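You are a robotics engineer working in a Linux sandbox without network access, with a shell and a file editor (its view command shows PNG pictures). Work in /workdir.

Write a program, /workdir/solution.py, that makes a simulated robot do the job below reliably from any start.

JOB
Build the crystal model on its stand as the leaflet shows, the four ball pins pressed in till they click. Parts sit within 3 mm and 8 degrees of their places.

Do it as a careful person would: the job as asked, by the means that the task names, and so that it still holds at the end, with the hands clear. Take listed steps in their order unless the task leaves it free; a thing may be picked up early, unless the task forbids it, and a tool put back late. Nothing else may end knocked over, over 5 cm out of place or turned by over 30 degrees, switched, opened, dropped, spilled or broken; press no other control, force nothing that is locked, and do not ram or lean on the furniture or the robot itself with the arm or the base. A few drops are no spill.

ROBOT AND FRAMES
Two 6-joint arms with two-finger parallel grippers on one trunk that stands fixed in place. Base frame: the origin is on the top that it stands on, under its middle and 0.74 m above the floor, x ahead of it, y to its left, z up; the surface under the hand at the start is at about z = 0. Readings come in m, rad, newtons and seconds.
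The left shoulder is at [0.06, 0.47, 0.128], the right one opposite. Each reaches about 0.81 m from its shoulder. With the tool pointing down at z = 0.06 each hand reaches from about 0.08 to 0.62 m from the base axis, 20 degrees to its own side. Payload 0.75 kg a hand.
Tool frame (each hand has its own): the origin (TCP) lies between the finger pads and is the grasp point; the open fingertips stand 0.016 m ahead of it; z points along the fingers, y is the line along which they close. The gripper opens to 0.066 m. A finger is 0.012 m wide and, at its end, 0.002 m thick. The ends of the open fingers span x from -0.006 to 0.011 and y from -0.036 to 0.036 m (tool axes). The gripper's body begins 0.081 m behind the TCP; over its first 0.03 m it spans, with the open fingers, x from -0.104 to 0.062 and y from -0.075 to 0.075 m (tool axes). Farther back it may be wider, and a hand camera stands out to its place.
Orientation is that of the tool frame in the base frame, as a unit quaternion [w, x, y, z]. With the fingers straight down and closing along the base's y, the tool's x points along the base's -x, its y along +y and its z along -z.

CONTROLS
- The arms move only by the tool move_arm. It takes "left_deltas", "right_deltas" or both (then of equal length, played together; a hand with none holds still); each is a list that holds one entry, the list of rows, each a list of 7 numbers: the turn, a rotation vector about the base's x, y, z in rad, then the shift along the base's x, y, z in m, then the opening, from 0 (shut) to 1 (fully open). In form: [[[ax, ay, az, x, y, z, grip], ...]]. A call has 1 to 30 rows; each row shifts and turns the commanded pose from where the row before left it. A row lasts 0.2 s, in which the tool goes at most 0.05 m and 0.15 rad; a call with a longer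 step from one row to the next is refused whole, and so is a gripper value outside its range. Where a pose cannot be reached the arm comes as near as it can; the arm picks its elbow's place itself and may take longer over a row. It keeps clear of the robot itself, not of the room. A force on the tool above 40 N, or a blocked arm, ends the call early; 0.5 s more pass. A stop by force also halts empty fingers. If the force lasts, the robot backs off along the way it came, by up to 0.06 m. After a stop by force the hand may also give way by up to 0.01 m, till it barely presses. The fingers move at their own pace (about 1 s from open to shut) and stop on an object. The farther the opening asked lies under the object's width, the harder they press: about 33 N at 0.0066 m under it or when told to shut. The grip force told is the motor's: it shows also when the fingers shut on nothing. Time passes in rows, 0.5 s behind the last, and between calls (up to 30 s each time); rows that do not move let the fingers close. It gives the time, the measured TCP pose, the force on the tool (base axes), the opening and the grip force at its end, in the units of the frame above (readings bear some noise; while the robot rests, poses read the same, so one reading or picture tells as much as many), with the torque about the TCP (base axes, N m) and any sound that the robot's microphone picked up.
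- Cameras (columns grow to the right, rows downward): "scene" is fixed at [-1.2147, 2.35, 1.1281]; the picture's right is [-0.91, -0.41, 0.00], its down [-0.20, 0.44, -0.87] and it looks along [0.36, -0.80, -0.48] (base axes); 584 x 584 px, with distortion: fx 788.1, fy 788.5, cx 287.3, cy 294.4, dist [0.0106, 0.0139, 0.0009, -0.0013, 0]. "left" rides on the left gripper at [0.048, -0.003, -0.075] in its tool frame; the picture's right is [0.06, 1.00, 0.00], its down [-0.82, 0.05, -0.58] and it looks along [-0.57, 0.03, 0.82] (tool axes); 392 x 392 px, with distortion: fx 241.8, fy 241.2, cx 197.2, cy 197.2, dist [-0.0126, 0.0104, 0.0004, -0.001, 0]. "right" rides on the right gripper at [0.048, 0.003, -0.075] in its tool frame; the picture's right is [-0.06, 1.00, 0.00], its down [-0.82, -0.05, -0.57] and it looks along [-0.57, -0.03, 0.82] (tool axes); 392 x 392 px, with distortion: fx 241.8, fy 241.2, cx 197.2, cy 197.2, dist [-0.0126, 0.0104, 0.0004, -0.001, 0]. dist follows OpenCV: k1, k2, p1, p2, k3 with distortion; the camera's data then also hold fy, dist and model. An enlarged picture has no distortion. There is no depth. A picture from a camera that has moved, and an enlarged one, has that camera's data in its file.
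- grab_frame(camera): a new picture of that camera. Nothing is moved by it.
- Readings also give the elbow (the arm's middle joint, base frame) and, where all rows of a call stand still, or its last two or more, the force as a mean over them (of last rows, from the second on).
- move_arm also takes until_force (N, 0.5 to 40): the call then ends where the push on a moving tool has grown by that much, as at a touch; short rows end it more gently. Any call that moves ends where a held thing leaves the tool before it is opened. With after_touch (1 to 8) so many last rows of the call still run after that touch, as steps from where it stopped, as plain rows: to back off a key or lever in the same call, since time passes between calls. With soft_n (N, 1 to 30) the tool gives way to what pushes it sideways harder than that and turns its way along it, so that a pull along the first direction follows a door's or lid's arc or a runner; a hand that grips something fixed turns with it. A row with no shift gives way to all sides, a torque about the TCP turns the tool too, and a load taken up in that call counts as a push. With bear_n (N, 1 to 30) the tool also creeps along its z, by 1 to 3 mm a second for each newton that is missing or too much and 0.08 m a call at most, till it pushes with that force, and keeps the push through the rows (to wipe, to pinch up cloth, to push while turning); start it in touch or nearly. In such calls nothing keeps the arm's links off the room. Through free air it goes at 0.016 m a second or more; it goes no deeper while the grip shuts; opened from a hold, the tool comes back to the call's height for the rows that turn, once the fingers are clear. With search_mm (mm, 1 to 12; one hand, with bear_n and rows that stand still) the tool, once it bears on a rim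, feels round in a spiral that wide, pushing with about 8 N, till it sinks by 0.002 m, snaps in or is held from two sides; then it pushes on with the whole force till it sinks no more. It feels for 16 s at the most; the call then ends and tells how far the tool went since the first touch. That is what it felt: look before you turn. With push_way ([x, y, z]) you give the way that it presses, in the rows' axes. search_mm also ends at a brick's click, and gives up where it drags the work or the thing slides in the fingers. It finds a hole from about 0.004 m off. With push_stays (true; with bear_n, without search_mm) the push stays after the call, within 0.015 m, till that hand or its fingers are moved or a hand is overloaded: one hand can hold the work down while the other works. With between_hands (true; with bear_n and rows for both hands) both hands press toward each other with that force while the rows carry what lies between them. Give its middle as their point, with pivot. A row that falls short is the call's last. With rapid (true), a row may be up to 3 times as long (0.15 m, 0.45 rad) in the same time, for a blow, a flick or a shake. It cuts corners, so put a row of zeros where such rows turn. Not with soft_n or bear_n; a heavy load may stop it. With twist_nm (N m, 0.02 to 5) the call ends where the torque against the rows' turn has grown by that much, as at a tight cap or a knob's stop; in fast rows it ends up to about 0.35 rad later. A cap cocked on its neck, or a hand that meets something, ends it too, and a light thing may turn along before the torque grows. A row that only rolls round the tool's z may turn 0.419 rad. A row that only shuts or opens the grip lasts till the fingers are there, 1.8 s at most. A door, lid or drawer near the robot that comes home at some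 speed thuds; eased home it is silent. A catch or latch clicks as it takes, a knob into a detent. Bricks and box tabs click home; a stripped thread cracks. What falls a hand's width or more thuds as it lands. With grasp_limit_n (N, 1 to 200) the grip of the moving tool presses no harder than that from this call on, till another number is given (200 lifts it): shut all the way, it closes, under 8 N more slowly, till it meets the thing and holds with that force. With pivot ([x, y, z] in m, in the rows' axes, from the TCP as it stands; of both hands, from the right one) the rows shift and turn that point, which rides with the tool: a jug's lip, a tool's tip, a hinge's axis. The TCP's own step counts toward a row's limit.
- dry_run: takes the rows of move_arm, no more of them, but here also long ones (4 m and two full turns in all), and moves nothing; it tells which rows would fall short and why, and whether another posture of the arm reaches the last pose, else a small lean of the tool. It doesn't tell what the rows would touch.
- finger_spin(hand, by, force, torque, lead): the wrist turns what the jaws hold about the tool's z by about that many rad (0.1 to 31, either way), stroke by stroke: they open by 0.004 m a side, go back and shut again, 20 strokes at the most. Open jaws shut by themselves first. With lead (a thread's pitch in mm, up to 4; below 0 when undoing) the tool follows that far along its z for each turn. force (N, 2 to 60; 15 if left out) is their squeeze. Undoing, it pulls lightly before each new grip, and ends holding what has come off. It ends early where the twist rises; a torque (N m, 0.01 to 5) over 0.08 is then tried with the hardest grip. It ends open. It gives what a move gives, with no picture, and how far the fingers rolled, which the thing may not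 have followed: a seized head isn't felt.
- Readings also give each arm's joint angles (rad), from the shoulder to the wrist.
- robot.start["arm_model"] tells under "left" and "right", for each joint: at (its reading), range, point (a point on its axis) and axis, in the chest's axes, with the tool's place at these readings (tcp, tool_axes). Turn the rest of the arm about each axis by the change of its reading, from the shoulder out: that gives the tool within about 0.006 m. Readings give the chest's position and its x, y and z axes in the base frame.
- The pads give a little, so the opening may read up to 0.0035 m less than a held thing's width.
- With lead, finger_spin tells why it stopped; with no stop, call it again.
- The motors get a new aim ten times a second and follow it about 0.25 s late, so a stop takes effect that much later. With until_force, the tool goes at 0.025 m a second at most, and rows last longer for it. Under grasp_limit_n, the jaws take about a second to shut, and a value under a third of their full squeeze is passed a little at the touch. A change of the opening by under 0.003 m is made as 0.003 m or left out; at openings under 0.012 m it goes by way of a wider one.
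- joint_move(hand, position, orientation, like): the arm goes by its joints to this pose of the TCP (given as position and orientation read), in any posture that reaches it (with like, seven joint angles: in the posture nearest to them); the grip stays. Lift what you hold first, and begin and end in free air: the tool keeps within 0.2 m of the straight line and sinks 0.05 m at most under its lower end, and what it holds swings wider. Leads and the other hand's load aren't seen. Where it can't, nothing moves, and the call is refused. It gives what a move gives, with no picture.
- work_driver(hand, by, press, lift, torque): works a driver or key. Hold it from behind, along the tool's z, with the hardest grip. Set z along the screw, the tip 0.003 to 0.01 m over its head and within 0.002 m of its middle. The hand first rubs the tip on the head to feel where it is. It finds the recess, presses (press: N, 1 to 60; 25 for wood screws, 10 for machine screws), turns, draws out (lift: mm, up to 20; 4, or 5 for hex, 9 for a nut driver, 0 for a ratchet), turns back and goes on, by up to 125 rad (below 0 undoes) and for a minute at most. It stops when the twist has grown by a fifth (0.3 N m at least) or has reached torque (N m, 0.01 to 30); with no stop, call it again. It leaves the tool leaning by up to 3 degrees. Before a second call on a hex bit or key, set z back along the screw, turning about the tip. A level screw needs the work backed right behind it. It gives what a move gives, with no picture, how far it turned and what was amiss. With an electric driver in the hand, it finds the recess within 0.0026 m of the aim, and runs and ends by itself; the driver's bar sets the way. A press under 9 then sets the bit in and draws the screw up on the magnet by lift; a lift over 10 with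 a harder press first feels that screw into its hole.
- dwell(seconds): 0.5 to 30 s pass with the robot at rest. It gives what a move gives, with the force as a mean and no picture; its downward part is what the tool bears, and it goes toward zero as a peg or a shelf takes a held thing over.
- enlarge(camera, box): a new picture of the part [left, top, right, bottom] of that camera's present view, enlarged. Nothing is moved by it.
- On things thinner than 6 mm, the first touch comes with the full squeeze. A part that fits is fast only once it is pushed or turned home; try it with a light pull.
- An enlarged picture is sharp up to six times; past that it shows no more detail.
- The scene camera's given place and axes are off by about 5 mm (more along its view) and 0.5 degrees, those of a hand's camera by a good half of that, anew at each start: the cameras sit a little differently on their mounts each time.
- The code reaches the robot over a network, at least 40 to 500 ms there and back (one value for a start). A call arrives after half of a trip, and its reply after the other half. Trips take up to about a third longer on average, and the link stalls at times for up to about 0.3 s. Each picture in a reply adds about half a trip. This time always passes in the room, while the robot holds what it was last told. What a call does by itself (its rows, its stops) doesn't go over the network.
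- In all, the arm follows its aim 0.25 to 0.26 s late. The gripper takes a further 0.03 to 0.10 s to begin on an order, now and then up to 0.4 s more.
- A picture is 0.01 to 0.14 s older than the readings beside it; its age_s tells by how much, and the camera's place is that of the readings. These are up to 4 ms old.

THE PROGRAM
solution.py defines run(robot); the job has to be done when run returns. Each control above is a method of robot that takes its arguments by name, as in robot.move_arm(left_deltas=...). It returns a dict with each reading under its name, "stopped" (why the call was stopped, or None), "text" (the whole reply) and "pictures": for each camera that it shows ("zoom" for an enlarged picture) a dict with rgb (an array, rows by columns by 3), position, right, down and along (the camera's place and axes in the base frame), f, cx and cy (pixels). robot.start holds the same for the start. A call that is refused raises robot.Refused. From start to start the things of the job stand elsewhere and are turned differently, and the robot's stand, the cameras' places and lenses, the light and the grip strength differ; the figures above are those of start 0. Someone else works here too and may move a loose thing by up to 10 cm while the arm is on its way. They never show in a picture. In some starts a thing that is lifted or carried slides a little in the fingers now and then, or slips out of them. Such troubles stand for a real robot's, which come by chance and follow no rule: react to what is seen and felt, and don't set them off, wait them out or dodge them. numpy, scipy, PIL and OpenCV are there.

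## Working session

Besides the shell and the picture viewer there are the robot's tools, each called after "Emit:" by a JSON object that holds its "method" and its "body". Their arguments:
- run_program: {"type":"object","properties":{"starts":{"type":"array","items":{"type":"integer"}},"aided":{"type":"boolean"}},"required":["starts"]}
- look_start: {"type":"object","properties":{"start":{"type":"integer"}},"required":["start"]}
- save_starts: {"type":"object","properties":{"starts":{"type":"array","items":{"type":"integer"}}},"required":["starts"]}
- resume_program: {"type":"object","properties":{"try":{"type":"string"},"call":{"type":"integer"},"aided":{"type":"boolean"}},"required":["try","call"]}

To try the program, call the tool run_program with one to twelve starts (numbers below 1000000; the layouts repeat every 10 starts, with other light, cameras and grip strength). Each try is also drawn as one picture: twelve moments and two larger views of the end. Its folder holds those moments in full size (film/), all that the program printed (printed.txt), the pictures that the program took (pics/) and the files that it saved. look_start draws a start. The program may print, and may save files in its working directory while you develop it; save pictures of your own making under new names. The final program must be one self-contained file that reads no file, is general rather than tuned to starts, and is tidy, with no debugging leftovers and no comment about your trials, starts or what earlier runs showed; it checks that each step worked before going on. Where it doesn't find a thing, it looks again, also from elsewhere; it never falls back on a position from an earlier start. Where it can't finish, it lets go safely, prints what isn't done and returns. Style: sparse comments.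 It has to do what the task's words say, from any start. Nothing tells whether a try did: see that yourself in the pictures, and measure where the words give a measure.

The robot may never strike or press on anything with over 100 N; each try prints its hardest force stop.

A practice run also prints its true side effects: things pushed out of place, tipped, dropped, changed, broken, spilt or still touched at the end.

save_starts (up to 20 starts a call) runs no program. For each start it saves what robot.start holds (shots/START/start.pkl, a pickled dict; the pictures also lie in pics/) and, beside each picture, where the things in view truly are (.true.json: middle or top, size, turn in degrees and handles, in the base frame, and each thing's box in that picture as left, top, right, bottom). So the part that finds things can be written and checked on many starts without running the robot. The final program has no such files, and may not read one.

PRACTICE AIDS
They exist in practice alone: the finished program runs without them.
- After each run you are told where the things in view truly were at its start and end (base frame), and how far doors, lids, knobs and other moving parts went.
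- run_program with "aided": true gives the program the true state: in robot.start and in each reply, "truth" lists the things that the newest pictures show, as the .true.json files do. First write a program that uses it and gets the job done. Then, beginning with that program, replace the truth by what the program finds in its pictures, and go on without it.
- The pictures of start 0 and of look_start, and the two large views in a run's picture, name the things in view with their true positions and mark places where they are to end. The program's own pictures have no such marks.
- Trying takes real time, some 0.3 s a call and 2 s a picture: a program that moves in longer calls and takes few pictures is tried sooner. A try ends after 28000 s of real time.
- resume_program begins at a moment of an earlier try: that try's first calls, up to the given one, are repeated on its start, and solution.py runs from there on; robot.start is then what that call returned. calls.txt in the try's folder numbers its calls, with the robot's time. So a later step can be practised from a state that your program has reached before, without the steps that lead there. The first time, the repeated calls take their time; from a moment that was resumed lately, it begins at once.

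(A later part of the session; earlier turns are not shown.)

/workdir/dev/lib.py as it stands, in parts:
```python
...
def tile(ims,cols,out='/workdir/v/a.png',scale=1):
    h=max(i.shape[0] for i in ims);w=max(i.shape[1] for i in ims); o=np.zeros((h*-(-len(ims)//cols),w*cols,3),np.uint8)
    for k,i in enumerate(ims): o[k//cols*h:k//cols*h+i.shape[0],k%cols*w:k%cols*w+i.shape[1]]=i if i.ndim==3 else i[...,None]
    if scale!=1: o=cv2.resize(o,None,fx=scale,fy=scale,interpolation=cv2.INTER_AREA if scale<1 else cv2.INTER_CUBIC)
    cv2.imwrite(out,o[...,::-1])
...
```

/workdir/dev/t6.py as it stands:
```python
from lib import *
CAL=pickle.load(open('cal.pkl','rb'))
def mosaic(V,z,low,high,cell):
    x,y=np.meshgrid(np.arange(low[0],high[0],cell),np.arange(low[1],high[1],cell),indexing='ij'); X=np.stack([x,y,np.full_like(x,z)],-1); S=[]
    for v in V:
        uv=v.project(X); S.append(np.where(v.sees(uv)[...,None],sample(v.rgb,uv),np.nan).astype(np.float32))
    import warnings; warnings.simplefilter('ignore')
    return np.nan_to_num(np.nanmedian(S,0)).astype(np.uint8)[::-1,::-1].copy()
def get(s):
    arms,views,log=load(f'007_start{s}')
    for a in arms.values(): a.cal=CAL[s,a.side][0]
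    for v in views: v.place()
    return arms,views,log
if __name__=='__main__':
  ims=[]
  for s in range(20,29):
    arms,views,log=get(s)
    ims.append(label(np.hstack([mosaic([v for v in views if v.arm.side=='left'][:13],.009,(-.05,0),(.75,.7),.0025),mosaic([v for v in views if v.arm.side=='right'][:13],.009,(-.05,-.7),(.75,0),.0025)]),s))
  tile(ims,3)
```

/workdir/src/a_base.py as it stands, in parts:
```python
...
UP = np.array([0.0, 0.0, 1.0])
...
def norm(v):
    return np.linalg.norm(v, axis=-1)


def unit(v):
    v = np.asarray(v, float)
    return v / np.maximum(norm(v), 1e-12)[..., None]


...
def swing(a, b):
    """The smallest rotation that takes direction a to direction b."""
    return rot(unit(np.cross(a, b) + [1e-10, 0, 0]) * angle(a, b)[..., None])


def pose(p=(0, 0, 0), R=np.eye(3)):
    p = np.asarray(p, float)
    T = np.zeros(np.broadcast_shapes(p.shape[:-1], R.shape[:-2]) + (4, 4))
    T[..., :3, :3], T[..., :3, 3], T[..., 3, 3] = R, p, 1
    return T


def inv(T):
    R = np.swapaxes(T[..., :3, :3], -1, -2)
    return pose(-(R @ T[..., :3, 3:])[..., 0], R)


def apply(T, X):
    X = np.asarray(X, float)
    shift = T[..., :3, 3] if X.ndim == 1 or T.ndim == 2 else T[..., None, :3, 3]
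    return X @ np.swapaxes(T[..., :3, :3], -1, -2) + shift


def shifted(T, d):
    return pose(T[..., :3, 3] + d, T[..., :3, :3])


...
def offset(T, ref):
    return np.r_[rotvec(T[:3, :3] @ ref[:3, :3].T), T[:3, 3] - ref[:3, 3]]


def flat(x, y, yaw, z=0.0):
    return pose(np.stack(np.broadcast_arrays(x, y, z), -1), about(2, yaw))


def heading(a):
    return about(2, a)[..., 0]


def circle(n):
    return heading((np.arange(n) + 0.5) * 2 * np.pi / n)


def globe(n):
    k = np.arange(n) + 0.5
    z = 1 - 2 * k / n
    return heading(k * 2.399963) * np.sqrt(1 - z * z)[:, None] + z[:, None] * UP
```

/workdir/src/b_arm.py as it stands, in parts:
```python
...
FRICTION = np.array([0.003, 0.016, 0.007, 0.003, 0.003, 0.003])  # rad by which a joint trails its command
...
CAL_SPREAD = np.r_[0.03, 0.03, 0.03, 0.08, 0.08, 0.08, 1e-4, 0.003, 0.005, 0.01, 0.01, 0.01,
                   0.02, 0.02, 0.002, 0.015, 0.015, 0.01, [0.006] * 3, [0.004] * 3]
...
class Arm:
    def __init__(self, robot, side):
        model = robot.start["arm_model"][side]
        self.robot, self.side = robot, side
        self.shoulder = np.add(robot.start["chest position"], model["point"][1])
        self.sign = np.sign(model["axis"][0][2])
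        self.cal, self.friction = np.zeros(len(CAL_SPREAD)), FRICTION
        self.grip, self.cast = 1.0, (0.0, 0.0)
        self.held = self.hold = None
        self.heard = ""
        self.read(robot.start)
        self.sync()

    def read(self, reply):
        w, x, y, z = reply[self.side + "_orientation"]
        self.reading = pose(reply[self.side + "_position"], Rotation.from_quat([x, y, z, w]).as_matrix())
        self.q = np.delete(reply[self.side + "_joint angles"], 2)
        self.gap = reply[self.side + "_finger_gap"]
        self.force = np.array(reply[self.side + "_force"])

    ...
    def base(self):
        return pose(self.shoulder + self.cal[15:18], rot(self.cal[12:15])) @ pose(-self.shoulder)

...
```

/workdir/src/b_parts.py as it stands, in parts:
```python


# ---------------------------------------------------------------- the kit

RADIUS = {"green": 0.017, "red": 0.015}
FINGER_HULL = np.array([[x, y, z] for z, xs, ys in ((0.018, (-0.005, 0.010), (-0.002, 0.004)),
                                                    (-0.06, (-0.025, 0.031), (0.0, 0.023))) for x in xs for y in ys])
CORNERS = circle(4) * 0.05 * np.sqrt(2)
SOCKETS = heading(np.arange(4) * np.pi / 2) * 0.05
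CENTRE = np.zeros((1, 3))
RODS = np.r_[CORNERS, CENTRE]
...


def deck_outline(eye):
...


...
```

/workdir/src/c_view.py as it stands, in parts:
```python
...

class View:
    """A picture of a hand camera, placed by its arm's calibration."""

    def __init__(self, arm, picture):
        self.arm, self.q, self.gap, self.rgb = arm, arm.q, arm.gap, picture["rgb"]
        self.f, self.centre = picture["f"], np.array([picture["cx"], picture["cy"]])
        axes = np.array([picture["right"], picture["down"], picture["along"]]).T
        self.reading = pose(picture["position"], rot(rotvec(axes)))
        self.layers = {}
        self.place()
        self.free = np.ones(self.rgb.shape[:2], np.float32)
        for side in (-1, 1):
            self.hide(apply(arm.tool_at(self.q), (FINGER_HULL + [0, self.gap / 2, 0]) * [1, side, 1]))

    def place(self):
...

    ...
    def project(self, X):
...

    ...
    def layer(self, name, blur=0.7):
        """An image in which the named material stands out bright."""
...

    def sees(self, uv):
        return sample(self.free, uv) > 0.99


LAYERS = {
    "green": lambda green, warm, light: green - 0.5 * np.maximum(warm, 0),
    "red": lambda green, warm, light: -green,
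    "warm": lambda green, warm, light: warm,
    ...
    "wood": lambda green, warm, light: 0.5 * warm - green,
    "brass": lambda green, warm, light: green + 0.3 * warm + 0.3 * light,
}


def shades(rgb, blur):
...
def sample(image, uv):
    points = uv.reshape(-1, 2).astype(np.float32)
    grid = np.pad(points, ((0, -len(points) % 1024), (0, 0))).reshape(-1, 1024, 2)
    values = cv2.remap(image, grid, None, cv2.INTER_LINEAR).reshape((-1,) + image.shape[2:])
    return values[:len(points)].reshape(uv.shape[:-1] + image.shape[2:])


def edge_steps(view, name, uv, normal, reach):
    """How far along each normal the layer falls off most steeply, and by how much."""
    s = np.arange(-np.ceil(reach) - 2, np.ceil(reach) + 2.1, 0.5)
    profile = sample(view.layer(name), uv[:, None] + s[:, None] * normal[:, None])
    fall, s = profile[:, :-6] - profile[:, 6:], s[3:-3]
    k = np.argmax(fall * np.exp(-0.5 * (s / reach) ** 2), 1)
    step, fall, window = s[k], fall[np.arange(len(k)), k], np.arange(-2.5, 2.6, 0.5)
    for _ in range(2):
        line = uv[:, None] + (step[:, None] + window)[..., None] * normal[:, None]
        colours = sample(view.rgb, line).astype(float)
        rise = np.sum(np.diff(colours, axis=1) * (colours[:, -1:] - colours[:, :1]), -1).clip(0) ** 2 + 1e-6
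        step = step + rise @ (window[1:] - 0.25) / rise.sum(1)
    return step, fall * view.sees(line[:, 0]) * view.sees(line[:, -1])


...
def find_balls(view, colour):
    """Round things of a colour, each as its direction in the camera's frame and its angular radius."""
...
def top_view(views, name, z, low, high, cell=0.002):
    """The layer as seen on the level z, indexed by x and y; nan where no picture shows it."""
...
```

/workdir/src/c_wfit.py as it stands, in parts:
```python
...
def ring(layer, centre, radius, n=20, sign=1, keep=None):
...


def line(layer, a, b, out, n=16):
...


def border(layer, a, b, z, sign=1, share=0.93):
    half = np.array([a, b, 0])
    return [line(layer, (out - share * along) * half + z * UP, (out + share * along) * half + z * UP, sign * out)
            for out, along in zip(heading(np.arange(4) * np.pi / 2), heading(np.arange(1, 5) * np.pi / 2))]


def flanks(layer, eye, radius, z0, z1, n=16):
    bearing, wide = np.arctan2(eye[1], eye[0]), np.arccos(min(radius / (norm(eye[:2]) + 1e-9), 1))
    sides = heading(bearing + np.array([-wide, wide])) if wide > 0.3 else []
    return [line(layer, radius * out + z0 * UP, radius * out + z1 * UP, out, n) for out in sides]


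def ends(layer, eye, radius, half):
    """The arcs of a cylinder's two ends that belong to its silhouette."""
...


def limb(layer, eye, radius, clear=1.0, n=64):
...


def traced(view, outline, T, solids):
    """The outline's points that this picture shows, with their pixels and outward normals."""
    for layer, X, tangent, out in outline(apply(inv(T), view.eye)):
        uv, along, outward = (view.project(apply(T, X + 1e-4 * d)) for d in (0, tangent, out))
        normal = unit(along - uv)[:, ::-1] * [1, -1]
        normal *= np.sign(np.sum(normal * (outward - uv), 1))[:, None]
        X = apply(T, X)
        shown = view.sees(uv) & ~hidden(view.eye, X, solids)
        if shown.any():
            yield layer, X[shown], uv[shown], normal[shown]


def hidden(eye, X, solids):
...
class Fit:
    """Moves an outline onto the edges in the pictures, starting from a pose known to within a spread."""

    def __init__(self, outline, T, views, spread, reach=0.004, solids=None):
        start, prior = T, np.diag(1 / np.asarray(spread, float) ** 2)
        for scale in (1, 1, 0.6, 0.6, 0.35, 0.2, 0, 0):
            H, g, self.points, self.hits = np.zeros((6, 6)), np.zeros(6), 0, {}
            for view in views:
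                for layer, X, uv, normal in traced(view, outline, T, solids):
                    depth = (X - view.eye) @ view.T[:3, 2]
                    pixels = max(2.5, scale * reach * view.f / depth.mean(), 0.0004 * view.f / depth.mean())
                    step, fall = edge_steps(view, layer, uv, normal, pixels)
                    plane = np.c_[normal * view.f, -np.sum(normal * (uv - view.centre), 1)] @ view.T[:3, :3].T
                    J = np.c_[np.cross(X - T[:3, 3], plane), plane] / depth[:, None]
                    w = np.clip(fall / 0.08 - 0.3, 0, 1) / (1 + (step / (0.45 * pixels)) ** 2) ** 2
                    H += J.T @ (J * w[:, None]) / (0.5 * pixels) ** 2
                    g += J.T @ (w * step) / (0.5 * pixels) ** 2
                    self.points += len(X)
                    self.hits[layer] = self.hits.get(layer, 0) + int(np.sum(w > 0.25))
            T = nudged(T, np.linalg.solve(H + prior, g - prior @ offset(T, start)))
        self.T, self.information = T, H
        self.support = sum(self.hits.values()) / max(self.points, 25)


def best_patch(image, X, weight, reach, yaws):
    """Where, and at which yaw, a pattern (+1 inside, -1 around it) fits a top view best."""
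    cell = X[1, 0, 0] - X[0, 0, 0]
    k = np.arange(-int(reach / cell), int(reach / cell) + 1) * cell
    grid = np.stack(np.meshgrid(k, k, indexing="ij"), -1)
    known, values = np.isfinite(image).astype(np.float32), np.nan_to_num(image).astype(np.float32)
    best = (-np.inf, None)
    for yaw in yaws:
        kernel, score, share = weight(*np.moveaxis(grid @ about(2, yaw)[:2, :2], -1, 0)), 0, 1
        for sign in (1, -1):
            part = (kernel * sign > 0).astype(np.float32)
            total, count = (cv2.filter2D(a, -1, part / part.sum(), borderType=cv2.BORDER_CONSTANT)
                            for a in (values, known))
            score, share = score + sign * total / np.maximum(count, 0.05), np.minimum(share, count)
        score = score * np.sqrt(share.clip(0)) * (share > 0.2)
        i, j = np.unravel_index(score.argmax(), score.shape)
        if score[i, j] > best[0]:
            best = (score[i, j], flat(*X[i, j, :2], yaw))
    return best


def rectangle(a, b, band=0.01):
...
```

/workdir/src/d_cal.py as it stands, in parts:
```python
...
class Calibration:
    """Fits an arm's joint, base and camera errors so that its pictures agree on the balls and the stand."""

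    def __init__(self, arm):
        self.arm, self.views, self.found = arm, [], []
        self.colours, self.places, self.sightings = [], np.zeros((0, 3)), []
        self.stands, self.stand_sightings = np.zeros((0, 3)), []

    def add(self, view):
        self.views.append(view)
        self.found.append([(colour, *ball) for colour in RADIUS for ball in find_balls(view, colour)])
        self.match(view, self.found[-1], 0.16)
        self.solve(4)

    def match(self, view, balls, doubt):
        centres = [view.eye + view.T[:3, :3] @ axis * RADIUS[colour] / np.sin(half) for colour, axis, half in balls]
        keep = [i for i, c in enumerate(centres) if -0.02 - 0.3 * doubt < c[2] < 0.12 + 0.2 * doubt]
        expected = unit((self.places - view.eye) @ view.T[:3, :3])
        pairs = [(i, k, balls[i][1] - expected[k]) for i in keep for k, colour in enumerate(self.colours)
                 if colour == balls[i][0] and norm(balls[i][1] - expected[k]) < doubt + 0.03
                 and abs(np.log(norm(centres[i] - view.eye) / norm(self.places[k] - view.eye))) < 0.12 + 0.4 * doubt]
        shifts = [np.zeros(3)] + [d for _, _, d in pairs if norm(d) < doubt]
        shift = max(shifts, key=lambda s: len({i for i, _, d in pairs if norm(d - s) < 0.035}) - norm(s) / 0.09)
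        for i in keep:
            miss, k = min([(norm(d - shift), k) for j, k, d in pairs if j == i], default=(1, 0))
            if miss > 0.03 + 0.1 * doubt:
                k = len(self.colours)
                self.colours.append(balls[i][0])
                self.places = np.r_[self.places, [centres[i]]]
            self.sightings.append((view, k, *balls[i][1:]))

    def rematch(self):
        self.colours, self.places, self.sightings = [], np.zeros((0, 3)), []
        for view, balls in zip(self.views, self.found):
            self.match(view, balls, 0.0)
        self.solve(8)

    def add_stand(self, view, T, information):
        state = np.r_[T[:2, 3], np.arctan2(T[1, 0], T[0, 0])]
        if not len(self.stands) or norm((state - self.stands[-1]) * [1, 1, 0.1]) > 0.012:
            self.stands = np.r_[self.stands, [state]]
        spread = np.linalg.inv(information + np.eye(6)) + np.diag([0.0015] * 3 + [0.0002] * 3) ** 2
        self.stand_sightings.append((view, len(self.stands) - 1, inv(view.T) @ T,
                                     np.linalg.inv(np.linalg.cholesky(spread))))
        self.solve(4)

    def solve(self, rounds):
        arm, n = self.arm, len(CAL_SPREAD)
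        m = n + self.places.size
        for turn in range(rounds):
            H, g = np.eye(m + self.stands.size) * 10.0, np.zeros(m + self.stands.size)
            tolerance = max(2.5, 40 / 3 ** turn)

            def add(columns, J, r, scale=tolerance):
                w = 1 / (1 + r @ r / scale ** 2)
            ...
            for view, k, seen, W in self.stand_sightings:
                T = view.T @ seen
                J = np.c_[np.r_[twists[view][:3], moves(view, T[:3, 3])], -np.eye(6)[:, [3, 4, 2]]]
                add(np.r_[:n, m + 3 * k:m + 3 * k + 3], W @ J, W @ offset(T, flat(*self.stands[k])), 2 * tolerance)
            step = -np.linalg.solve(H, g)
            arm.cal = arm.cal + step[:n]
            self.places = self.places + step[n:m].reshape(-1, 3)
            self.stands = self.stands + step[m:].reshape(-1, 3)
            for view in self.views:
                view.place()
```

View /workdir/v/a.png

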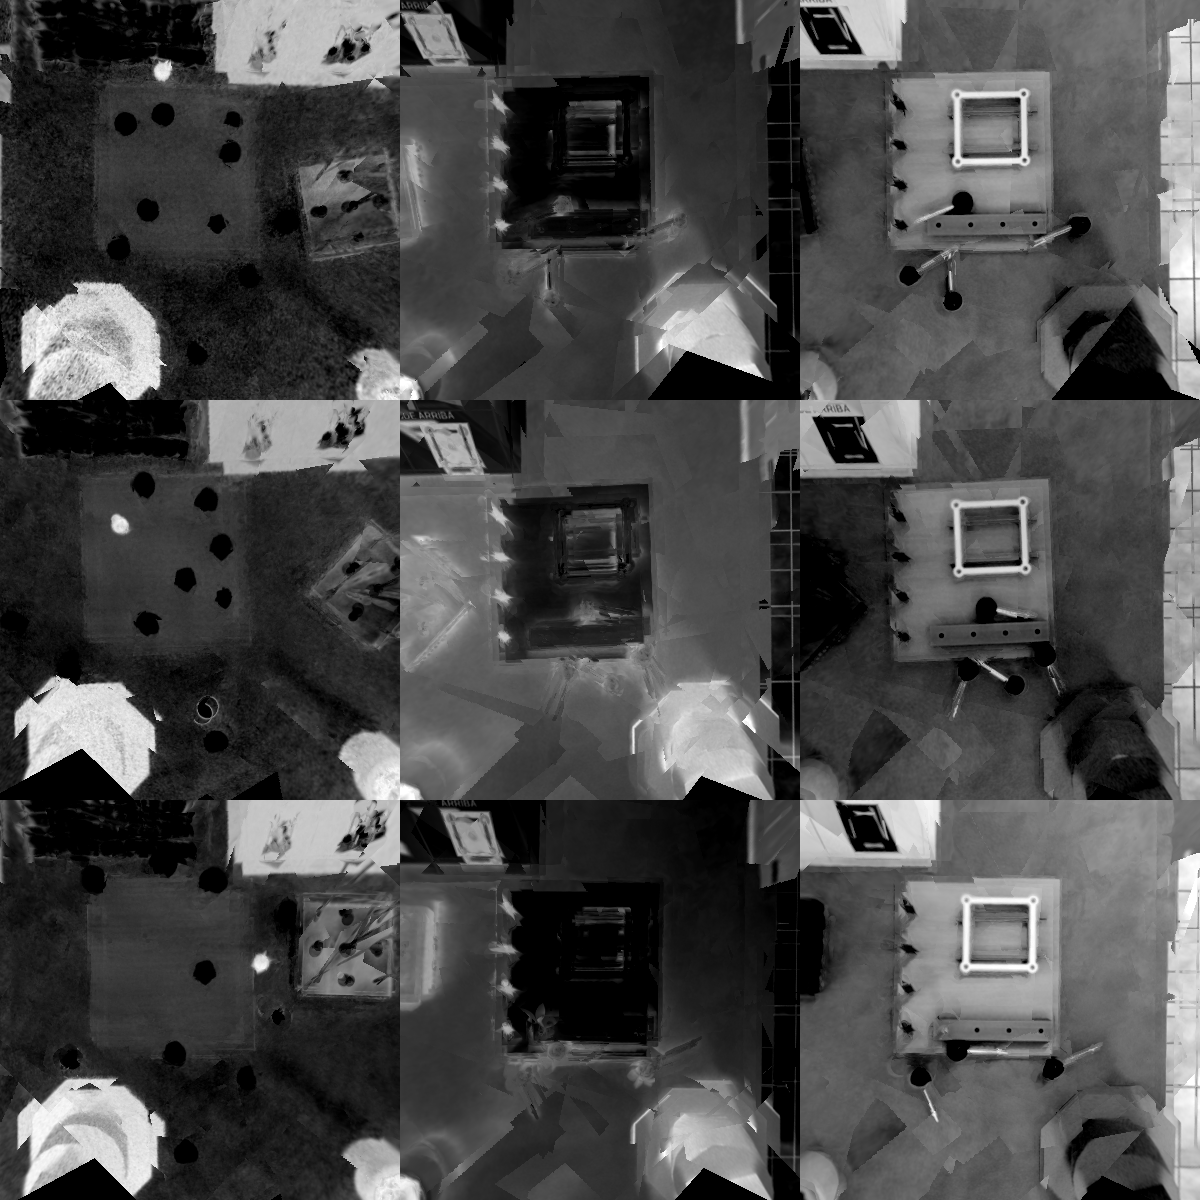

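```bash
cd /workdir && rm src/b_parts.py && python3 - <<'E'
s=open('src/c_view.py').read()
s=s.replace('''class View:''','''FINGER_HULL = np.array([[x, y, z] for z, xs, ys in ((0.018, (-0.004, 0.009), (-0.0015, 0.004)),
                                                    (-0.06, (-0.025, 0.031), (0.0, 0.023))) for x in xs for y in ys])


class View:''')
s=s.replace('''    "brass": lambda green, warm, light: green + 0.3 * warm + 0.3 * light,
''','''    "brass": lambda green, warm, light: green + 0.3 * warm + 0.3 * light,
    "grey": lambda green, warm, light: -np.hypot(green, 0.4 * np.maximum(warm, 0)).clip(0, 0.3),
    "white": lambda green, warm, light: 0.25 * light - np.hypot(green, 0.4 * np.maximum(warm, 0)).clip(0, 0.3),
''')
s=s.replace('''    profile = sample(view.layer(name), uv[:, None] + s[:, None] * normal[:, None])
    fall, s = profile[:, :-6] - profile[:, 6:], s[3:-3]
''','''    profile = sample(view.layer(name), uv[:, None] + s[:, None] * normal[:, None])
    fall, s = profile[:, :-6] - profile[:, 6:], s[3:-3]
    if name == "any":
        fall = norm(fall)
''').replace('''LAYERS = {
''','''LAYERS = {
    "any": lambda green, warm, light: np.dstack([0.6 * green, 0.3 * warm, 0.6 * light]),
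''')
open('src/c_view.py','w').write(s)
E
cat > src/c_xkit.py <<'E'


# ---------------------------------------------------------------- the kit

CORNERS = circle(4) * 0.05 * np.sqrt(2)
SOCKETS = heading(np.arange(4) * np.pi / 2) * 0.05
CENTRE = np.zeros((1, 3))
RODS = np.r_[CORNERS, CENTRE]
TRAY_TOP, DECK, SOCKET_TOP, ROD_TOP = 0.009, 0.024, 0.0265, 0.151
G = dict(mouth=.00575, bore=.004, sink=.00175, collar=.005, collarz=.061, bar=.003, eye=.008, ebore=.005, fz=.004, bz=.004)


def beaded(a, b, radius, spacing):
    n = int(norm(np.subtract(b, a)) / spacing) + 2
    return np.c_[np.linspace(a, b, n), np.full(n, radius)]


class Kind:
    """A sort of part: a ball, a stem or both, reaching down to its foot."""
    flips = True

    def __init__(self, name, layer, count, foot, ball=0.0, stem=0.0):
        self.name, self.layer, self.count, self.foot, self.ball, self.stem = name, layer, count, foot, ball, stem
        self.width = 2 * (stem or ball)

    def spheres(self):
        reach = (self.foot - 0.6 * self.stem) * UP
        stem = beaded(-reach, reach * self.flips, self.stem, 0.005) if self.stem else np.zeros((0, 4))
        return np.r_[[[0, 0, 0, self.ball]], stem]


class Bead(Kind):
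    def outline(self, eye):
        lines, side = [limb(self.layer, eye, self.ball, 0.88)], np.sign(eye[2])
        if abs(unit(eye - side * self.foot * UP)[2]) > 0.3:
            lines += [ring("any", side * self.foot * UP, G['mouth'], 28)]
        return lines


class Sleeve(Kind):
    def outline(self, eye):
        lines = flanks(self.layer, eye, self.stem, -self.foot, self.foot, 24) + ends(self.layer, eye, self.stem, self.foot)
        if self.ball:
            lines = [shown(line, eye, np.array([[0, 0, 0, 1.05 * self.ball]])) for line in lines]
            lines.append(shown(limb(self.layer, eye, self.ball, n=40), eye, self.spheres()[1:] * [1, 1, 1, 1.15]))
        return lines


class Pin(Kind):
    flips = False

    def outline(self, eye):
        shaft = flanks("any", eye, self.stem, 0.002 - G['collarz'], -0.016, 20) + [ring("any", -G['collarz'] * UP, G['collar'], 20, keep=lambda out: np.abs(out @ unit(eye * [1, 1, 0])) < 0.7)]
        return [limb("red", eye, self.ball, 0.95)] + [shown(line, eye, np.array([[0, 0, 0, 1.05 * self.ball]])) for line in shaft]


class Frame(Kind):
    def spheres(self):
        bars = [beaded(a, b, 0.0045, 0.006) for a, b in zip(CORNERS, np.roll(CORNERS, 1, 0))]
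        return np.concatenate([np.c_[CORNERS, [0.008] * 4], *bars])

    def outline(self, eye):
        lines, up = [], np.sign(eye[2]) * UP
        for middle in SOCKETS:
            along = 0.8 * np.cross(UP, middle)
            for out in unit([middle, -middle]):
                edge = middle + G['bar'] * out
                edge = edge + G['bz'] * up * (1 if out @ (eye - edge) < 0 else -1)
                lines.append(line("white", edge - along, edge + along, out, 14))
        for c in CORNERS:
            lines.append(ring("white", c + G['fz'] * up, G['eye'], 24, keep=lambda out: (out @ unit(c) > -0.3) & (out @ (eye - c) < 0)))
            lines.append(ring("white", c - G['fz'] * up, G['eye'], 24, keep=lambda out: (out @ unit(c) > 0.3) & (out @ (eye - c) > 0)))
        return lines


GREEN = Bead("green bead", "green", 8, 0.016, ball=0.017)
RED = Bead("red bead", "red", 2, 0.0137, ball=0.015)
SPINDLE = Sleeve("grey spindle", "grey", 1, 0.0363, ball=0.012, stem=0.0065)
TUBE = Sleeve("black tube", "dark", 4, 0.03, stem=0.007)
PIN = Pin("ball pin", "red", 4, 0.078, ball=0.015, stem=0.003)
PIN.width = 0.03
FRAME = Frame("white frame", "white", 1, 0.004, stem=0.003)
RADIUS = {"green": GREEN.ball, "red": RED.ball}
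STEPS = [(RED, CENTRE, 0.04), (SPINDLE, CENTRE, 0.09), (GREEN, CORNERS, 0.04), (PIN, SOCKETS, 0.09),
         (TUBE, CORNERS, 0.086), (RED, CENTRE, 0.14), (FRAME, CENTRE, 0.12), (GREEN, CORNERS, 0.14)]


def deck_outline(eye):
    sockets = [ring("brass", c + SOCKET_TOP * UP, 0.00617, keep=lambda out: out @ unit(eye - c) < 0.12)
               for c in np.r_[SOCKETS, CENTRE]]
    return sockets + slab("wood", eye, 0.075, 0.075, DECK)


def stand_outline(eye):
    return deck_outline(eye) + [ring("light", c + 0.15 * UP, 0.0029) for c in RODS]


def tray_outline(eye):
    return slab("warm", eye, 0.1352, 0.1252, TRAY_TOP)


def leaflet_outline(eye):
    left, up, foot = np.array([0, 0.206, 0]), np.array([0.064, 0, 0.2]), 0.004 * UP
    sides = [line("white", foot + side, foot + side + up, unit(side)) for side in (left, -left)]
    return sides + [line("white", foot - 0.95 * left, foot + 0.95 * left, -unit(up), 32)]


def plate_outline(eye):
    return [line("grey", *apply(flat(0, 0, yaw), [[0.1024, -0.03, 0.012], [0.1024, 0.03, 0.012]]), heading(yaw), 8)
            for yaw in np.arange(8) * np.pi / 4 if heading(yaw) @ eye > 0]
E
python3 - <<'E'
s=open('/workdir/src/c_wfit.py').read()
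a=s.index('def border('); b=s.index('def flanks(')
s=s[:a]+'''def slab(layer, eye, a, b, z):
    """The top edges of a board, but for those whose side faces the eye squarely."""
    half, lines = np.array([a, b, 0]), []
    for out in heading(np.arange(4) * np.pi / 2):
        middle, along = out * half + z * UP, 0.95 * np.cross(UP, out) * half
        if out @ unit(eye - middle) < 0.15:
            lines.append(line(layer, middle - along, middle + along, out, 24))
    return lines


'''+s[b:]
s=s.replace('''def traced(''','''def shown(line, eye, spheres):
    """The stretch of a line that is neither before nor behind these spheres."""
    ray, to = unit(line[1] - eye), spheres[:, :3] - eye
    keep = np.all(norm(to) ** 2 - (ray @ to.T) ** 2 > spheres[:, 3] ** 2, 1)
    return (line[0], *(values[keep] for values in line[1:]))


def traced(''').replace('''        shown = view.sees(uv) & ~hidden(view.eye, X, solids)
        if shown.any():
            yield layer, X[shown], uv[shown], normal[shown]''','''        keep = view.sees(uv) & ~hidden(view.eye, X, solids)
        if keep.any():
            yield layer, X[keep], uv[keep], normal[keep]''')
s=s.replace('''    grid = np.pad(points, ((0, -len(points) % 1024)''','''XX''')
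open('/workdir/src/c_wfit.py','w').write(s)
s=open('/workdir/src/c_view.py').read()
s=s.replace("(0, -len(points) % 1024)","(0, 1024 - len(points) % 1024)")
open('/workdir/src/c_view.py','w').write(s)

s=open('/workdir/src/d_cal.py').read()
s=s.replace("agree on the balls and the stand","agree on the balls and the boards")
s=s.replace("self.stands, self.stand_sightings","self.boards, self.board_sightings")
a=s.index('    def add_stand'); b=s.index('    def solve')
s=s[:a]+'''    def add_board(self, view, fit, T):
        """Takes in one picture's fit of a board that lies flat at about T."""
        state = planar(T)
        same = np.flatnonzero(norm((self.boards - state) * [1, 1, 0.1]) < 0.012)
        if not len(same):
            same, self.boards = [len(self.boards)], np.r_[self.boards, [state]]
        spread = np.linalg.inv(fit.information + np.eye(6)) + np.diag([0.0015] * 3 + [0.0002] * 3) ** 2
        self.board_sightings.append((view, same[-1], inv(view.T) @ fit.T, np.linalg.inv(np.linalg.cholesky(spread))))

'''+s[b:]
s=s.replace('self.stands','self.boards').replace('stand_sightings','board_sightings')
open('/workdir/src/d_cal.py','w').write(s)
s=open('/workdir/src/a_base.py').read()
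s=s.replace('''def heading(''','''def planar(T):
    return np.r_[T[:2, 3], np.arctan2(T[1, 0], T[0, 0])]


def heading(''')
s=s.replace('''def inv(T):''','''def pointing(p, axis):
    return pose(p, swing(UP, axis))


def inv(T):''')
open('/workdir/src/a_base.py','w').write(s)
s=open('/workdir/src/b_arm.py').read()
s=s.replace("        return pose(self.shoulder + self.cal[15:18]","        return self.origin @ pose(self.shoulder + self.cal[15:18]").replace("self.cal, self.friction = np.zeros(len(CAL_SPREAD)), FRICTION","self.cal, self.origin, self.friction = np.zeros(len(CAL_SPREAD)), np.eye(4), FRICTION")
open('/workdir/src/b_arm.py','w').write(s)
E
cat > src/e_find.py <<'E'


# ---------------------------------------------------------------- finding things

def fit_stand(view, T, solids=None, spread=(0.02, 0.02, 0.03, 0.006, 0.006, 0.006)):
    coarse = Fit(deck_outline, T, [view], spread, 1.3 * spread[3], solids)
    return Fit(stand_outline, T, [view], spread, 0.0007, solids, start=coarse.T)


def search_stand(views, near, reach, yaw=0.0):
    image, X = top_view(views, "wood", DECK, near - reach, near + reach, 0.003)
    return best_patch(image.clip(-0.1, 0.4), X, *rectangle(0.075, 0.075), yaw + np.radians(np.arange(-45, 45, 3)))


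def search_tray(views, side):
    image, X = top_view(views, "warm", TRAY_TOP, (0.05, side * 0.33 - 0.33), (0.65, side * 0.33 + 0.33), 0.004)
    T = best_patch(image.clip(0, 0.7), X, *rectangle(0.135, 0.125, 0.02), np.radians(np.arange(-30, 31, 1.5)))
    return Fit(tray_outline, T, views, [0.01, 0.01, 0.02, 0.005, 0.005, 0.005], 0.008)


def search_leaflet(views):
    def weight(x, y):
        outside = np.maximum(-x, np.abs(y) - 0.206)
        return -np.sign(outside) * (outside < 0.02) * (x < 0.03)

    image, X = top_view(views, "grey", 0.005, (0.35, -0.45), (0.7, 0.45), 0.004)
    T = best_patch(image.clip(-0.17), X, weight, 0.23, np.radians(np.arange(-21, 22, 1.5)))
    return Fit(leaflet_outline, T, views, [0.001, 0.02, 0.03, 0.01, 0.02, 0.001], 0.02)


def locate_balls(views, colour):
    """The centres on which two or more pictures agree."""
    sightings = [(view.eye, view.T[:3, :3] @ axis, RADIUS[colour] / np.sin(half))
                 for view in views for axis, half in view.balls(colour)]
    if not sightings:
        return []
    eyes, rays, far = map(np.array, zip(*sightings))
    along = rays[:, :, None] * rays[:, None]
    weights = ((np.eye(3) - along) / 0.006 ** 2 + along / 0.05 ** 2) / far[:, None, None] ** 2
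    guesses, left, centres = eyes + far[:, None] * rays, np.ones(len(far), bool), []
    pulls = (weights @ guesses[..., None])

    def misses(X):
        d = X[..., None, :] - guesses
        return np.einsum("...ni,nij,...nj->...n", d, weights, d)

    for i in np.argsort(far):
        if left[i]:
            agree = (misses(np.linalg.solve(weights + weights[i], pulls + pulls[i])[..., 0]) < 9) & left
            agree = agree[np.argmax(agree.sum(1) * agree[:, i])]
            if agree[i] and agree.sum() > 1:
                centres.append((np.linalg.solve(weights[agree].sum(0), pulls[agree].sum(0))[:, 0], agree.sum()))
                left &= ~agree
    return centres


def streaks(views, layer, X, radius, solids):
    """How well each row of points stands out from both its sides, as a thin rod there would."""
    total, count = np.zeros(len(X)), np.zeros(len(X))
    for view in views:
        across = (radius + 0.003) * unit(np.cross(X[:, -1] - X[:, 0], X[:, 0] - view.eye))[:, None]
        uv = view.project(np.array([X, X - across, X + across]))
        seen = view.sees(uv).all(0) & ~hidden(view.eye, X.reshape(-1, 3), solids).reshape(X.shape[:2])
        middle, one, other = sample(view.layer(layer), uv)
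        if layer == "any":
            contrast = np.sqrt(np.sum((middle - one) * (middle - other), -1).clip(0)) - 0.3 * norm(one - other)
        else:
            contrast = middle - np.maximum(one, other)
        total += np.sum(np.clip(contrast / 0.2, 0, 1) * seen, 1)
        count += seen.sum(1)
    return total / (count + 0.2 * count.max() + 1)


def shaft_of(views, centre, solids):
    """The likeliest axis of a pin whose ball is at the centre, and how clearly its shaft shows."""
    axes = globe(6000)
    axes = axes[centre[2] - PIN.foot * axes[:, 2] > -0.001]
    axes = axes[centre[2] - PIN.foot * axes[:, 2] < 0.075]
    X = centre - axes[:, None] * np.linspace(0.02, PIN.foot - 0.004, 10)[:, None]
    scores = streaks(facing(views, centre), "any", X, PIN.stem, np.r_[solids, [[*centre, PIN.ball + 0.002]]])
    return axes[scores.argmax()], scores.max()


def bore_of(views, kind, centre, axes=globe(3000)):
    """The likeliest axis of a bead's bore, and how clearly its mouth shows."""
    out = np.swapaxes(swing(UP, axes) @ circle(20).T, 1, 2)
    total, count = np.zeros(len(axes)), np.zeros(len(axes))
    for view in views:
        facing_us = axes @ unit(view.eye - centre)
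        mouths = centre + kind.foot * axes * np.sign(facing_us)[:, None]
        uv = view.project(np.array([mouths[:, None] + radius * out for radius in (0.0033, 0.005, 0.0066)]))
        hole, chamfer, rim = sample(view.layer("any", 1.2), uv)
        contrast = 0.5 * np.clip(norm(chamfer - rim) / 0.15, 0, 1) + 0.5 * np.clip((rim - hole)[..., 2] / 0.25, -0.3, 1)
        weight = view.sees(uv).all(0) * np.clip(2 * np.abs(facing_us) - 0.6, 0, 1)[:, None]
        total += np.mean(contrast * weight, 1)
        count += weight.mean(1)
    scores = total / (count + 0.25)
    return axes[scores.argmax()], scores.max()


def facing(views, X, n=6):
    """The nearest pictures that show a point."""
    return sorted((view for view in views if view.sees(view.project(X))), key=lambda view: norm(view.eye - X) / view.f)[:n]


def sleeve_guesses(views, kind, low, high):
    """Poses of spindles or tubes, standing or lying, wherever their colour shows in a top view."""
    peaks = []
    for z in (0.04, 0.015):
        image, X = top_view(views, kind.layer, z, low, high)
        image = np.nan_to_num(image, nan=np.nanmax(image)).astype(np.float32)
        raised = cv2.morphologyEx(image, cv2.MORPH_TOPHAT, cv2.getStructuringElement(cv2.MORPH_ELLIPSE, (19, 19)))
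        raised = cv2.GaussianBlur(cv2.erode(raised, np.ones((3, 3))), (0, 0), 2)
        tops = (raised == cv2.dilate(raised, np.ones((15, 15)))) & (raised > 0.06)
        peaks += list(X[tops][np.argsort(-raised[tops])[:25]])
    return peaks


def sleeve_at(views, kind, X, solids):
    lying, shifts = circle(60), np.r_[CENTRE, 0.003 * circle(6)]
    poses = [pointing(X * [1, 1, 0] + shifts + (level + kind.foot) * UP, UP) for level in (0, TRAY_TOP, DECK)]
    poses += [pointing(X * [1, 1, 0] + along * lying + (level + max(kind.ball, kind.stem)) * UP,
                       unit(lying + 13 * kind.ball * UP))
              for level in (0, TRAY_TOP, DECK) for along in (0, 0.008, 0.016, 0.024)]
    poses, views = np.concatenate(poses), facing(views, X)
    spine = np.linspace(-0.95, 0.95, 12) * kind.foot
    scores = streaks(views, kind.layer, apply(poses, spine[np.abs(spine) > kind.ball, None] * UP), kind.stem, solids)
    return poses[scores.argmax()], scores.max()


def frame_guesses(views, low, high):
    def weight(x, y):
        off = np.abs(np.maximum(np.abs(x), np.abs(y)) - 0.05)
        return (off < 0.003) * 1.0 - (np.abs(off - 0.009) < 0.003)

    for z in (0.021, 0.013, 0.004):
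        image, X = top_view(views, "white", z + 0.003, low, high)
        yield shifted(best_patch(image, X, weight, 0.09, np.radians(np.arange(0, 90, 3))), z * UP)
E
python3 - <<'E'
s=open('/workdir/src/c_wfit.py').read()
s=s.replace('''reach=0.004, solids=None):
        start, prior = T, np.diag(1 / np.asarray(spread, float) ** 2)''','''reach=0.004, solids=None, start=None):
        guess, prior = T, np.diag(1 / np.asarray(spread, float) ** 2)
        T = guess if start is None else start''').replace('offset(T, start)))','offset(T, guess)))').replace('''    return best

''','''    return best[1]

''')
open('/workdir/src/c_wfit.py','w').write(s)
s=open('/workdir/src/c_view.py').read()
s=s.replace('''    def sees(self''','''    def balls(self, colour):
        if colour not in self.found:
            self.found[colour] = find_balls(self, colour)
        return self.found[colour]

    def sees(self''').replace("self.layers = {}","self.layers, self.found = {}, {}")
open('/workdir/src/c_view.py','w').write(s)
s=open('/workdir/src/d_cal.py').read()
s=s.replace("self.arm, self.views, self.found = arm, [], []","self.arm, self.views = arm, []").replace('''        self.found.append([(colour, *ball) for colour in RADIUS for ball in find_balls(view, colour)])
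        self.match(view, self.found[-1], 0.16)''','''        self.match(view, 0.16)''').replace('''view, balls, doubt):
''','''view, doubt):
        balls = [(colour, *ball) for colour in RADIUS for ball in view.balls(colour)]
''').replace('''        for view, balls in zip(self.views, self.found):
            self.match(view, balls, 0.0)''','''        for view in self.views:
            self.match(view, 0.0)''').replace('''        self.views.append(view)
''','''        view.place()
        self.views.append(view)
''')
open('/workdir/src/d_cal.py','w').write(s)
E
cd dev; cat > t9.py <<'E'
from t6 import *
from geofit import geofit
E0=np.zeros((0,4)); GR={k:[] for k in('pin','tube','spindle','frame')}
for s in (20,21,24,25,28):
    arms,views,log=get(s); print(s)
    for a in arms.values():
        V=[v for v in views if v.arm is a][:13]; t=time.time()
        B={c:locate_balls(V,c) for c in RADIUS}
        print(a.side,'green',[(int(n),round(c[2]*1000)) for c,n in B['green']])
        o=[]
        for c,n in B['red']:
            if not 0<c[2]<.12: continue
            ax,sc=shaft_of(V,c,E0); o.append((int(n),round(c[1],2).item(),round(c[2]*1000),round(sc,2).item(),round(ax[2],2).item()))
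            if sc>.4 and a.side=='right': GR['pin'].append([facing(V,c),pointing(c,ax)])
        print('  red',o,round(time.time()-t,1))
        lo,hi=((0,-.05),(.6,.62)) if a.side=='left' else ((0,-.62),(.6,.05))
        for kind in (SPINDLE,TUBE):
            o=[];t=time.time()
            for X in sleeve_guesses(V,kind,lo,hi):
                T,sc=sleeve_at(V,kind,X,E0)
                if sc>.3:
                    F=Fit(kind.outline,T,facing(V,X),[.1]*3+[.004]*3); o.append(np.r_[F.T[:3,3],F.T[2,2],sc,F.support])
                    if F.support>.7 and F.T[2,2]>.99 and (kind is TUBE)==(a.side=='right'): GR['tube' if kind is TUBE else 'spindle'].append([facing(V,X),F.T])
            print('  ',kind.name,round(time.time()-t,1),*sorted(o,key=lambda r:-r[-1])[:6 if kind is TUBE and a.side=='right' else 3])
        if a.side=='right':
            for T in frame_guesses(V,lo,hi):
                F=Fit(FRAME.outline,T,facing(V,T[:3,3]),[.05]*3+[.004]*3); print('  frame',F.T[:3,3]*1000,round(F.support,2),end='')
                if T[2,3]>.02: GR['frame'].append([facing(V,T[:3,3]),F.T])
            print()
        for v in V: v.layers={}
ims=[]
for V,T in GR['pin'][:12]:
    T=Fit(PIN.outline,T,V,[.05]*3+[.001]*3,.002).T; v=V[0]; a,z=np.meshgrid(np.arange(-.016,.016,.00025),np.arange(.02,-.09,-.00025))
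    im=sample(v.rgb,v.project(T[:3,3]+a[...,None]*unit(np.cross(T[:3,2],T[:3,3]-v.eye))+z[...,None]*T[:3,2])).copy()
    for zz in (0,-.06,-.07,-.08): im[int((.02-zz)/.00025),:35]=(0,0,255)
    ims.append(im)
tile(ims,12)
E
python3 t9.py
```

```text
20
left green [(9, 23), (8, 24), (7, 16), (6, 17), (8, 23), (4, 15), (7, 23), (6, 24)]
  red [(7, 0.27, 21, 0.12, 0.21), (6, 0.25, 21, 0.24, -0.37), (2, -0.18, 9, 0.7, 0.11)] 0.4
   grey spindle 0.4 [0.49 0.36 0.04 1.   0.33 0.82]
   black tube 3.3 [ 0.51 -0.04  0.03 -0.11  0.58  0.61] [0.28 0.14 0.02 0.01 0.8  0.58] [0.6  0.45 0.01 0.06 0.82 0.57]
right green [(2, 14), (2, -1)]
  red [(7, -0.42, 15, 0.78, -0.03), (7, -0.25, 24, 0.57, -0.08), (4, -0.23, 14, 0.74, 0.16), (7, -0.16, 14, 0.78, -0.02)] 0.3
   grey spindle 1.4 [ 0.39 -0.34  0.02  0.09  0.33  0.27] [ 0.36 -0.29  0.02  0.13  0.46  0.26] [ 0.39 -0.24  0.02  0.02  0.38  0.26]
   black tube 3.3 [ 0.32 -0.15  0.04  1.    0.82  0.98] [ 0.32 -0.15  0.04  1.    0.81  0.97] [ 0.38 -0.15  0.04  1.    0.82  0.96] [ 0.38 -0.15  0.04  1.    0.82  0.96] [ 0.26 -0.15  0.04  1.    0.82  0.94] [ 0.44 -0.15  0.04  1.    0.81  0.94]
  frame [ 407.92 -286.51   22.63] 0.78  frame [ 407.95 -286.5    22.51] 0.77  frame [ 408.28 -286.44   21.05] 0.66
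21
left green [(7, 16), (7, 25), (4, 16), (7, 24), (6, 16), (7, 24), (5, 22), (3, 17)]
  red [(7, 0.33, 22, 0.17, -0.59), (3, 0.12, 11, 0.38, -0.7)] 0.3
   grey spindle 0.5 [0.38 0.36 0.05 1.   0.33 0.74] [0.38 0.36 0.04 1.   0.39 0.74]
   black tube 3.2 [ 0.58 -0.07  0.03 -0.12  0.78  0.59] [0.6  0.38 0.01 0.06 0.75 0.56] [ 0.51 -0.03  0.03  0.03  0.63  0.55]
right green [(5, 15), (5, 21), (5, 20), (4, 20), (3, 16), (2, 19)]
  red [(8, -0.41, 23, 0.72, 0.1), (6, -0.31, 23, 0.57, 0.04), (5, -0.28, 13, 0.73, 0.13), (7, -0.4, 14, 0.67, 0.1), (3, 0.14, 5, 0.24, -0.71)] 0.4
   grey spindle 1.6 [ 0.45 -0.41  0.02  0.17  0.35  0.26] [ 0.45 -0.37  0.02  0.07  0.38  0.24] [ 0.41 -0.34  0.02  0.11  0.51  0.22]
   black tube 4.0 [ 0.44 -0.26  0.04  1.    0.82  0.96] [ 0.32 -0.26  0.04  1.    0.82  0.95] [ 0.32 -0.26  0.04  1.    0.82  0.95] [ 0.38 -0.26  0.04  1.    0.82  0.95] [ 0.38 -0.26  0.04  1.    0.82  0.95] [ 0.44 -0.26  0.04  1.    0.81  0.94]
  frame [ 401.49 -391.28   22.82] 0.79  frame [ 401.48 -391.31   22.66] 0.79  frame [ 401.51 -391.34   20.62] 0.7
24
left green [(7, 24), (7, 23), (7, 22), (3, 15), (7, 23), (7, 23), (6, 23), (6, 22)]
  red [(4, 0.47, 14, 0.28, -0.75), (6, 0.3, 21, 0.2, -0.27)] 0.3
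   grey spindle 0.5 [0.38 0.29 0.04 1.   0.44 0.75] [0.38 0.29 0.04 1.   0.44 0.75]
   black tube 3.0 [0.58 0.46 0.01 0.14 0.8  0.61] [ 0.58  0.38  0.01 -0.08  0.8   0.56] [0.58 0.39 0.01 0.08 0.78 0.55]
right green [(2, 5), (2, 8)]
  red [(7, -0.27, 24, 0.67, -0.28), (8, -0.42, 15, 0.7, 0.06), (7, -0.3, 23, 0.39, 0.28), (5, -0.29, 14, 0.77, 0.07)] 0.3
   grey spindle 1.4 [ 0.51 -0.12  0.01  0.08  0.32  0.33] [ 0.35 -0.32  0.02  0.06  0.44  0.31] [ 0.36 -0.3   0.02  0.17  0.5   0.29]
   black tube 3.1 [ 0.32 -0.16  0.04  1.    0.82  0.97] [ 0.32 -0.16  0.04  1.    0.82  0.97] [ 0.38 -0.16  0.04  1.    0.82  0.96] [ 0.38 -0.16  0.04  1.    0.82  0.96] [ 0.26 -0.16  0.04  1.    0.82  0.95] [ 0.26 -0.16  0.04  1.    0.82  0.95]
  frame [ 403.9  -299.72   22.85] 0.77  frame [ 403.94 -299.69   22.67] 0.77  frame [ 406.07 -296.45   13.64] 0.3
25
left green [(8, 25), (4, 16), (7, 24), (7, 15), (6, 25), (6, 24), (3, 15), (4, 17)]
  red [(5, 0.36, 16, 0.3, 0.11), (7, 0.22, 22, 0.15, -0.65), (2, -0.17, 9, 0.54, -0.01)] 0.3
   grey spindle 0.5 [0.28 0.25 0.05 1.   0.32 0.69] [0.28 0.25 0.05 1.   0.35 0.69]
   black tube 3.2 [0.56 0.47 0.02 0.01 0.82 0.68] [ 0.51  0.42  0.02 -0.18  0.8   0.61] [0.56 0.45 0.02 0.07 0.82 0.6 ]
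right green [(2, 7), (2, 6), (2, 17)]
  red [(4, -0.32, 13, 0.75, -0.23), (3, -0.25, 14, 0.68, -0.05), (6, -0.36, 23, 0.52, 0.23), (4, -0.15, 13, 0.8, -0.01)] 0.3
   grey spindle 1.3 [ 0.32 -0.35  0.03  0.2   0.34  0.33] [ 0.32 -0.25  0.02 -0.01  0.44  0.32] [ 0.36 -0.25  0.02  0.1   0.39  0.29]
   black tube 3.1 [ 0.32 -0.16  0.04  1.    0.82  0.98] [ 0.32 -0.16  0.04  1.    0.82  0.98] [ 0.38 -0.16  0.04  1.    0.82  0.94] [ 0.38 -0.16  0.04  1.    0.82  0.94] [ 0.26 -0.16  0.04  1.    0.82  0.93] [ 0.26 -0.16  0.04  1.    0.82  0.93]
  frame [ 343.61 -296.95   22.45] 0.82  frame [ 343.62 -296.93   22.36] 0.82  frame [ 344.84 -295.29   15.63] 0.35
28
left green [(6, 15), (3, 15), (7, 23), (4, 24), (7, 24), (6, 16), (5, 16), (5, 24)]
  red [(8, 0.17, 13, 0.21, -0.78), (8, 0.5, 14, 0.23, -0.77)] 0.4
   grey spindle 0.5 [0.36 0.21 0.04 1.   0.32 0.8 ]
   black tube 4.0 [0.57 0.55 0.01 0.12 0.82 0.56] [ 0.6   0.48  0.02 -0.    0.67  0.55] [0.56 0.41 0.01 0.06 0.81 0.53]
right green [(2, 16)]
  red [(7, -0.22, 90, 0.36, 1.0), (7, -0.24, 24, 0.74, 0.17), (6, -0.18, 14, 0.72, 0.05), (7, -0.38, 14, 0.79, 0.16), (2, 0.18, 6, 0.64, -0.52)] 0.4
   grey spindle 1.0 [ 0.35 -0.32  0.02  0.08  0.32  0.31] [ 0.35 -0.32  0.02  0.07  0.32  0.29] [ 0.4  -0.25  0.02  0.1   0.5   0.25]
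   black tube 3.5 [ 0.32 -0.16  0.04  1.    0.82  0.95] [ 0.32 -0.16  0.04  1.    0.82  0.95] [ 0.44 -0.16  0.04  1.    0.82  0.95] [ 0.38 -0.16  0.04  1.    0.8   0.95] [ 0.38 -0.16  0.04  1.    0.81  0.95] [ 0.44 -0.16  0.04  1.    0.82  0.94]
  frame [ 398.93 -299.92   22.33] 0.8  frame [ 398.97 -299.91   22.21] 0.8  frame [ 400.5  -298.35   17.45] 0.47
```

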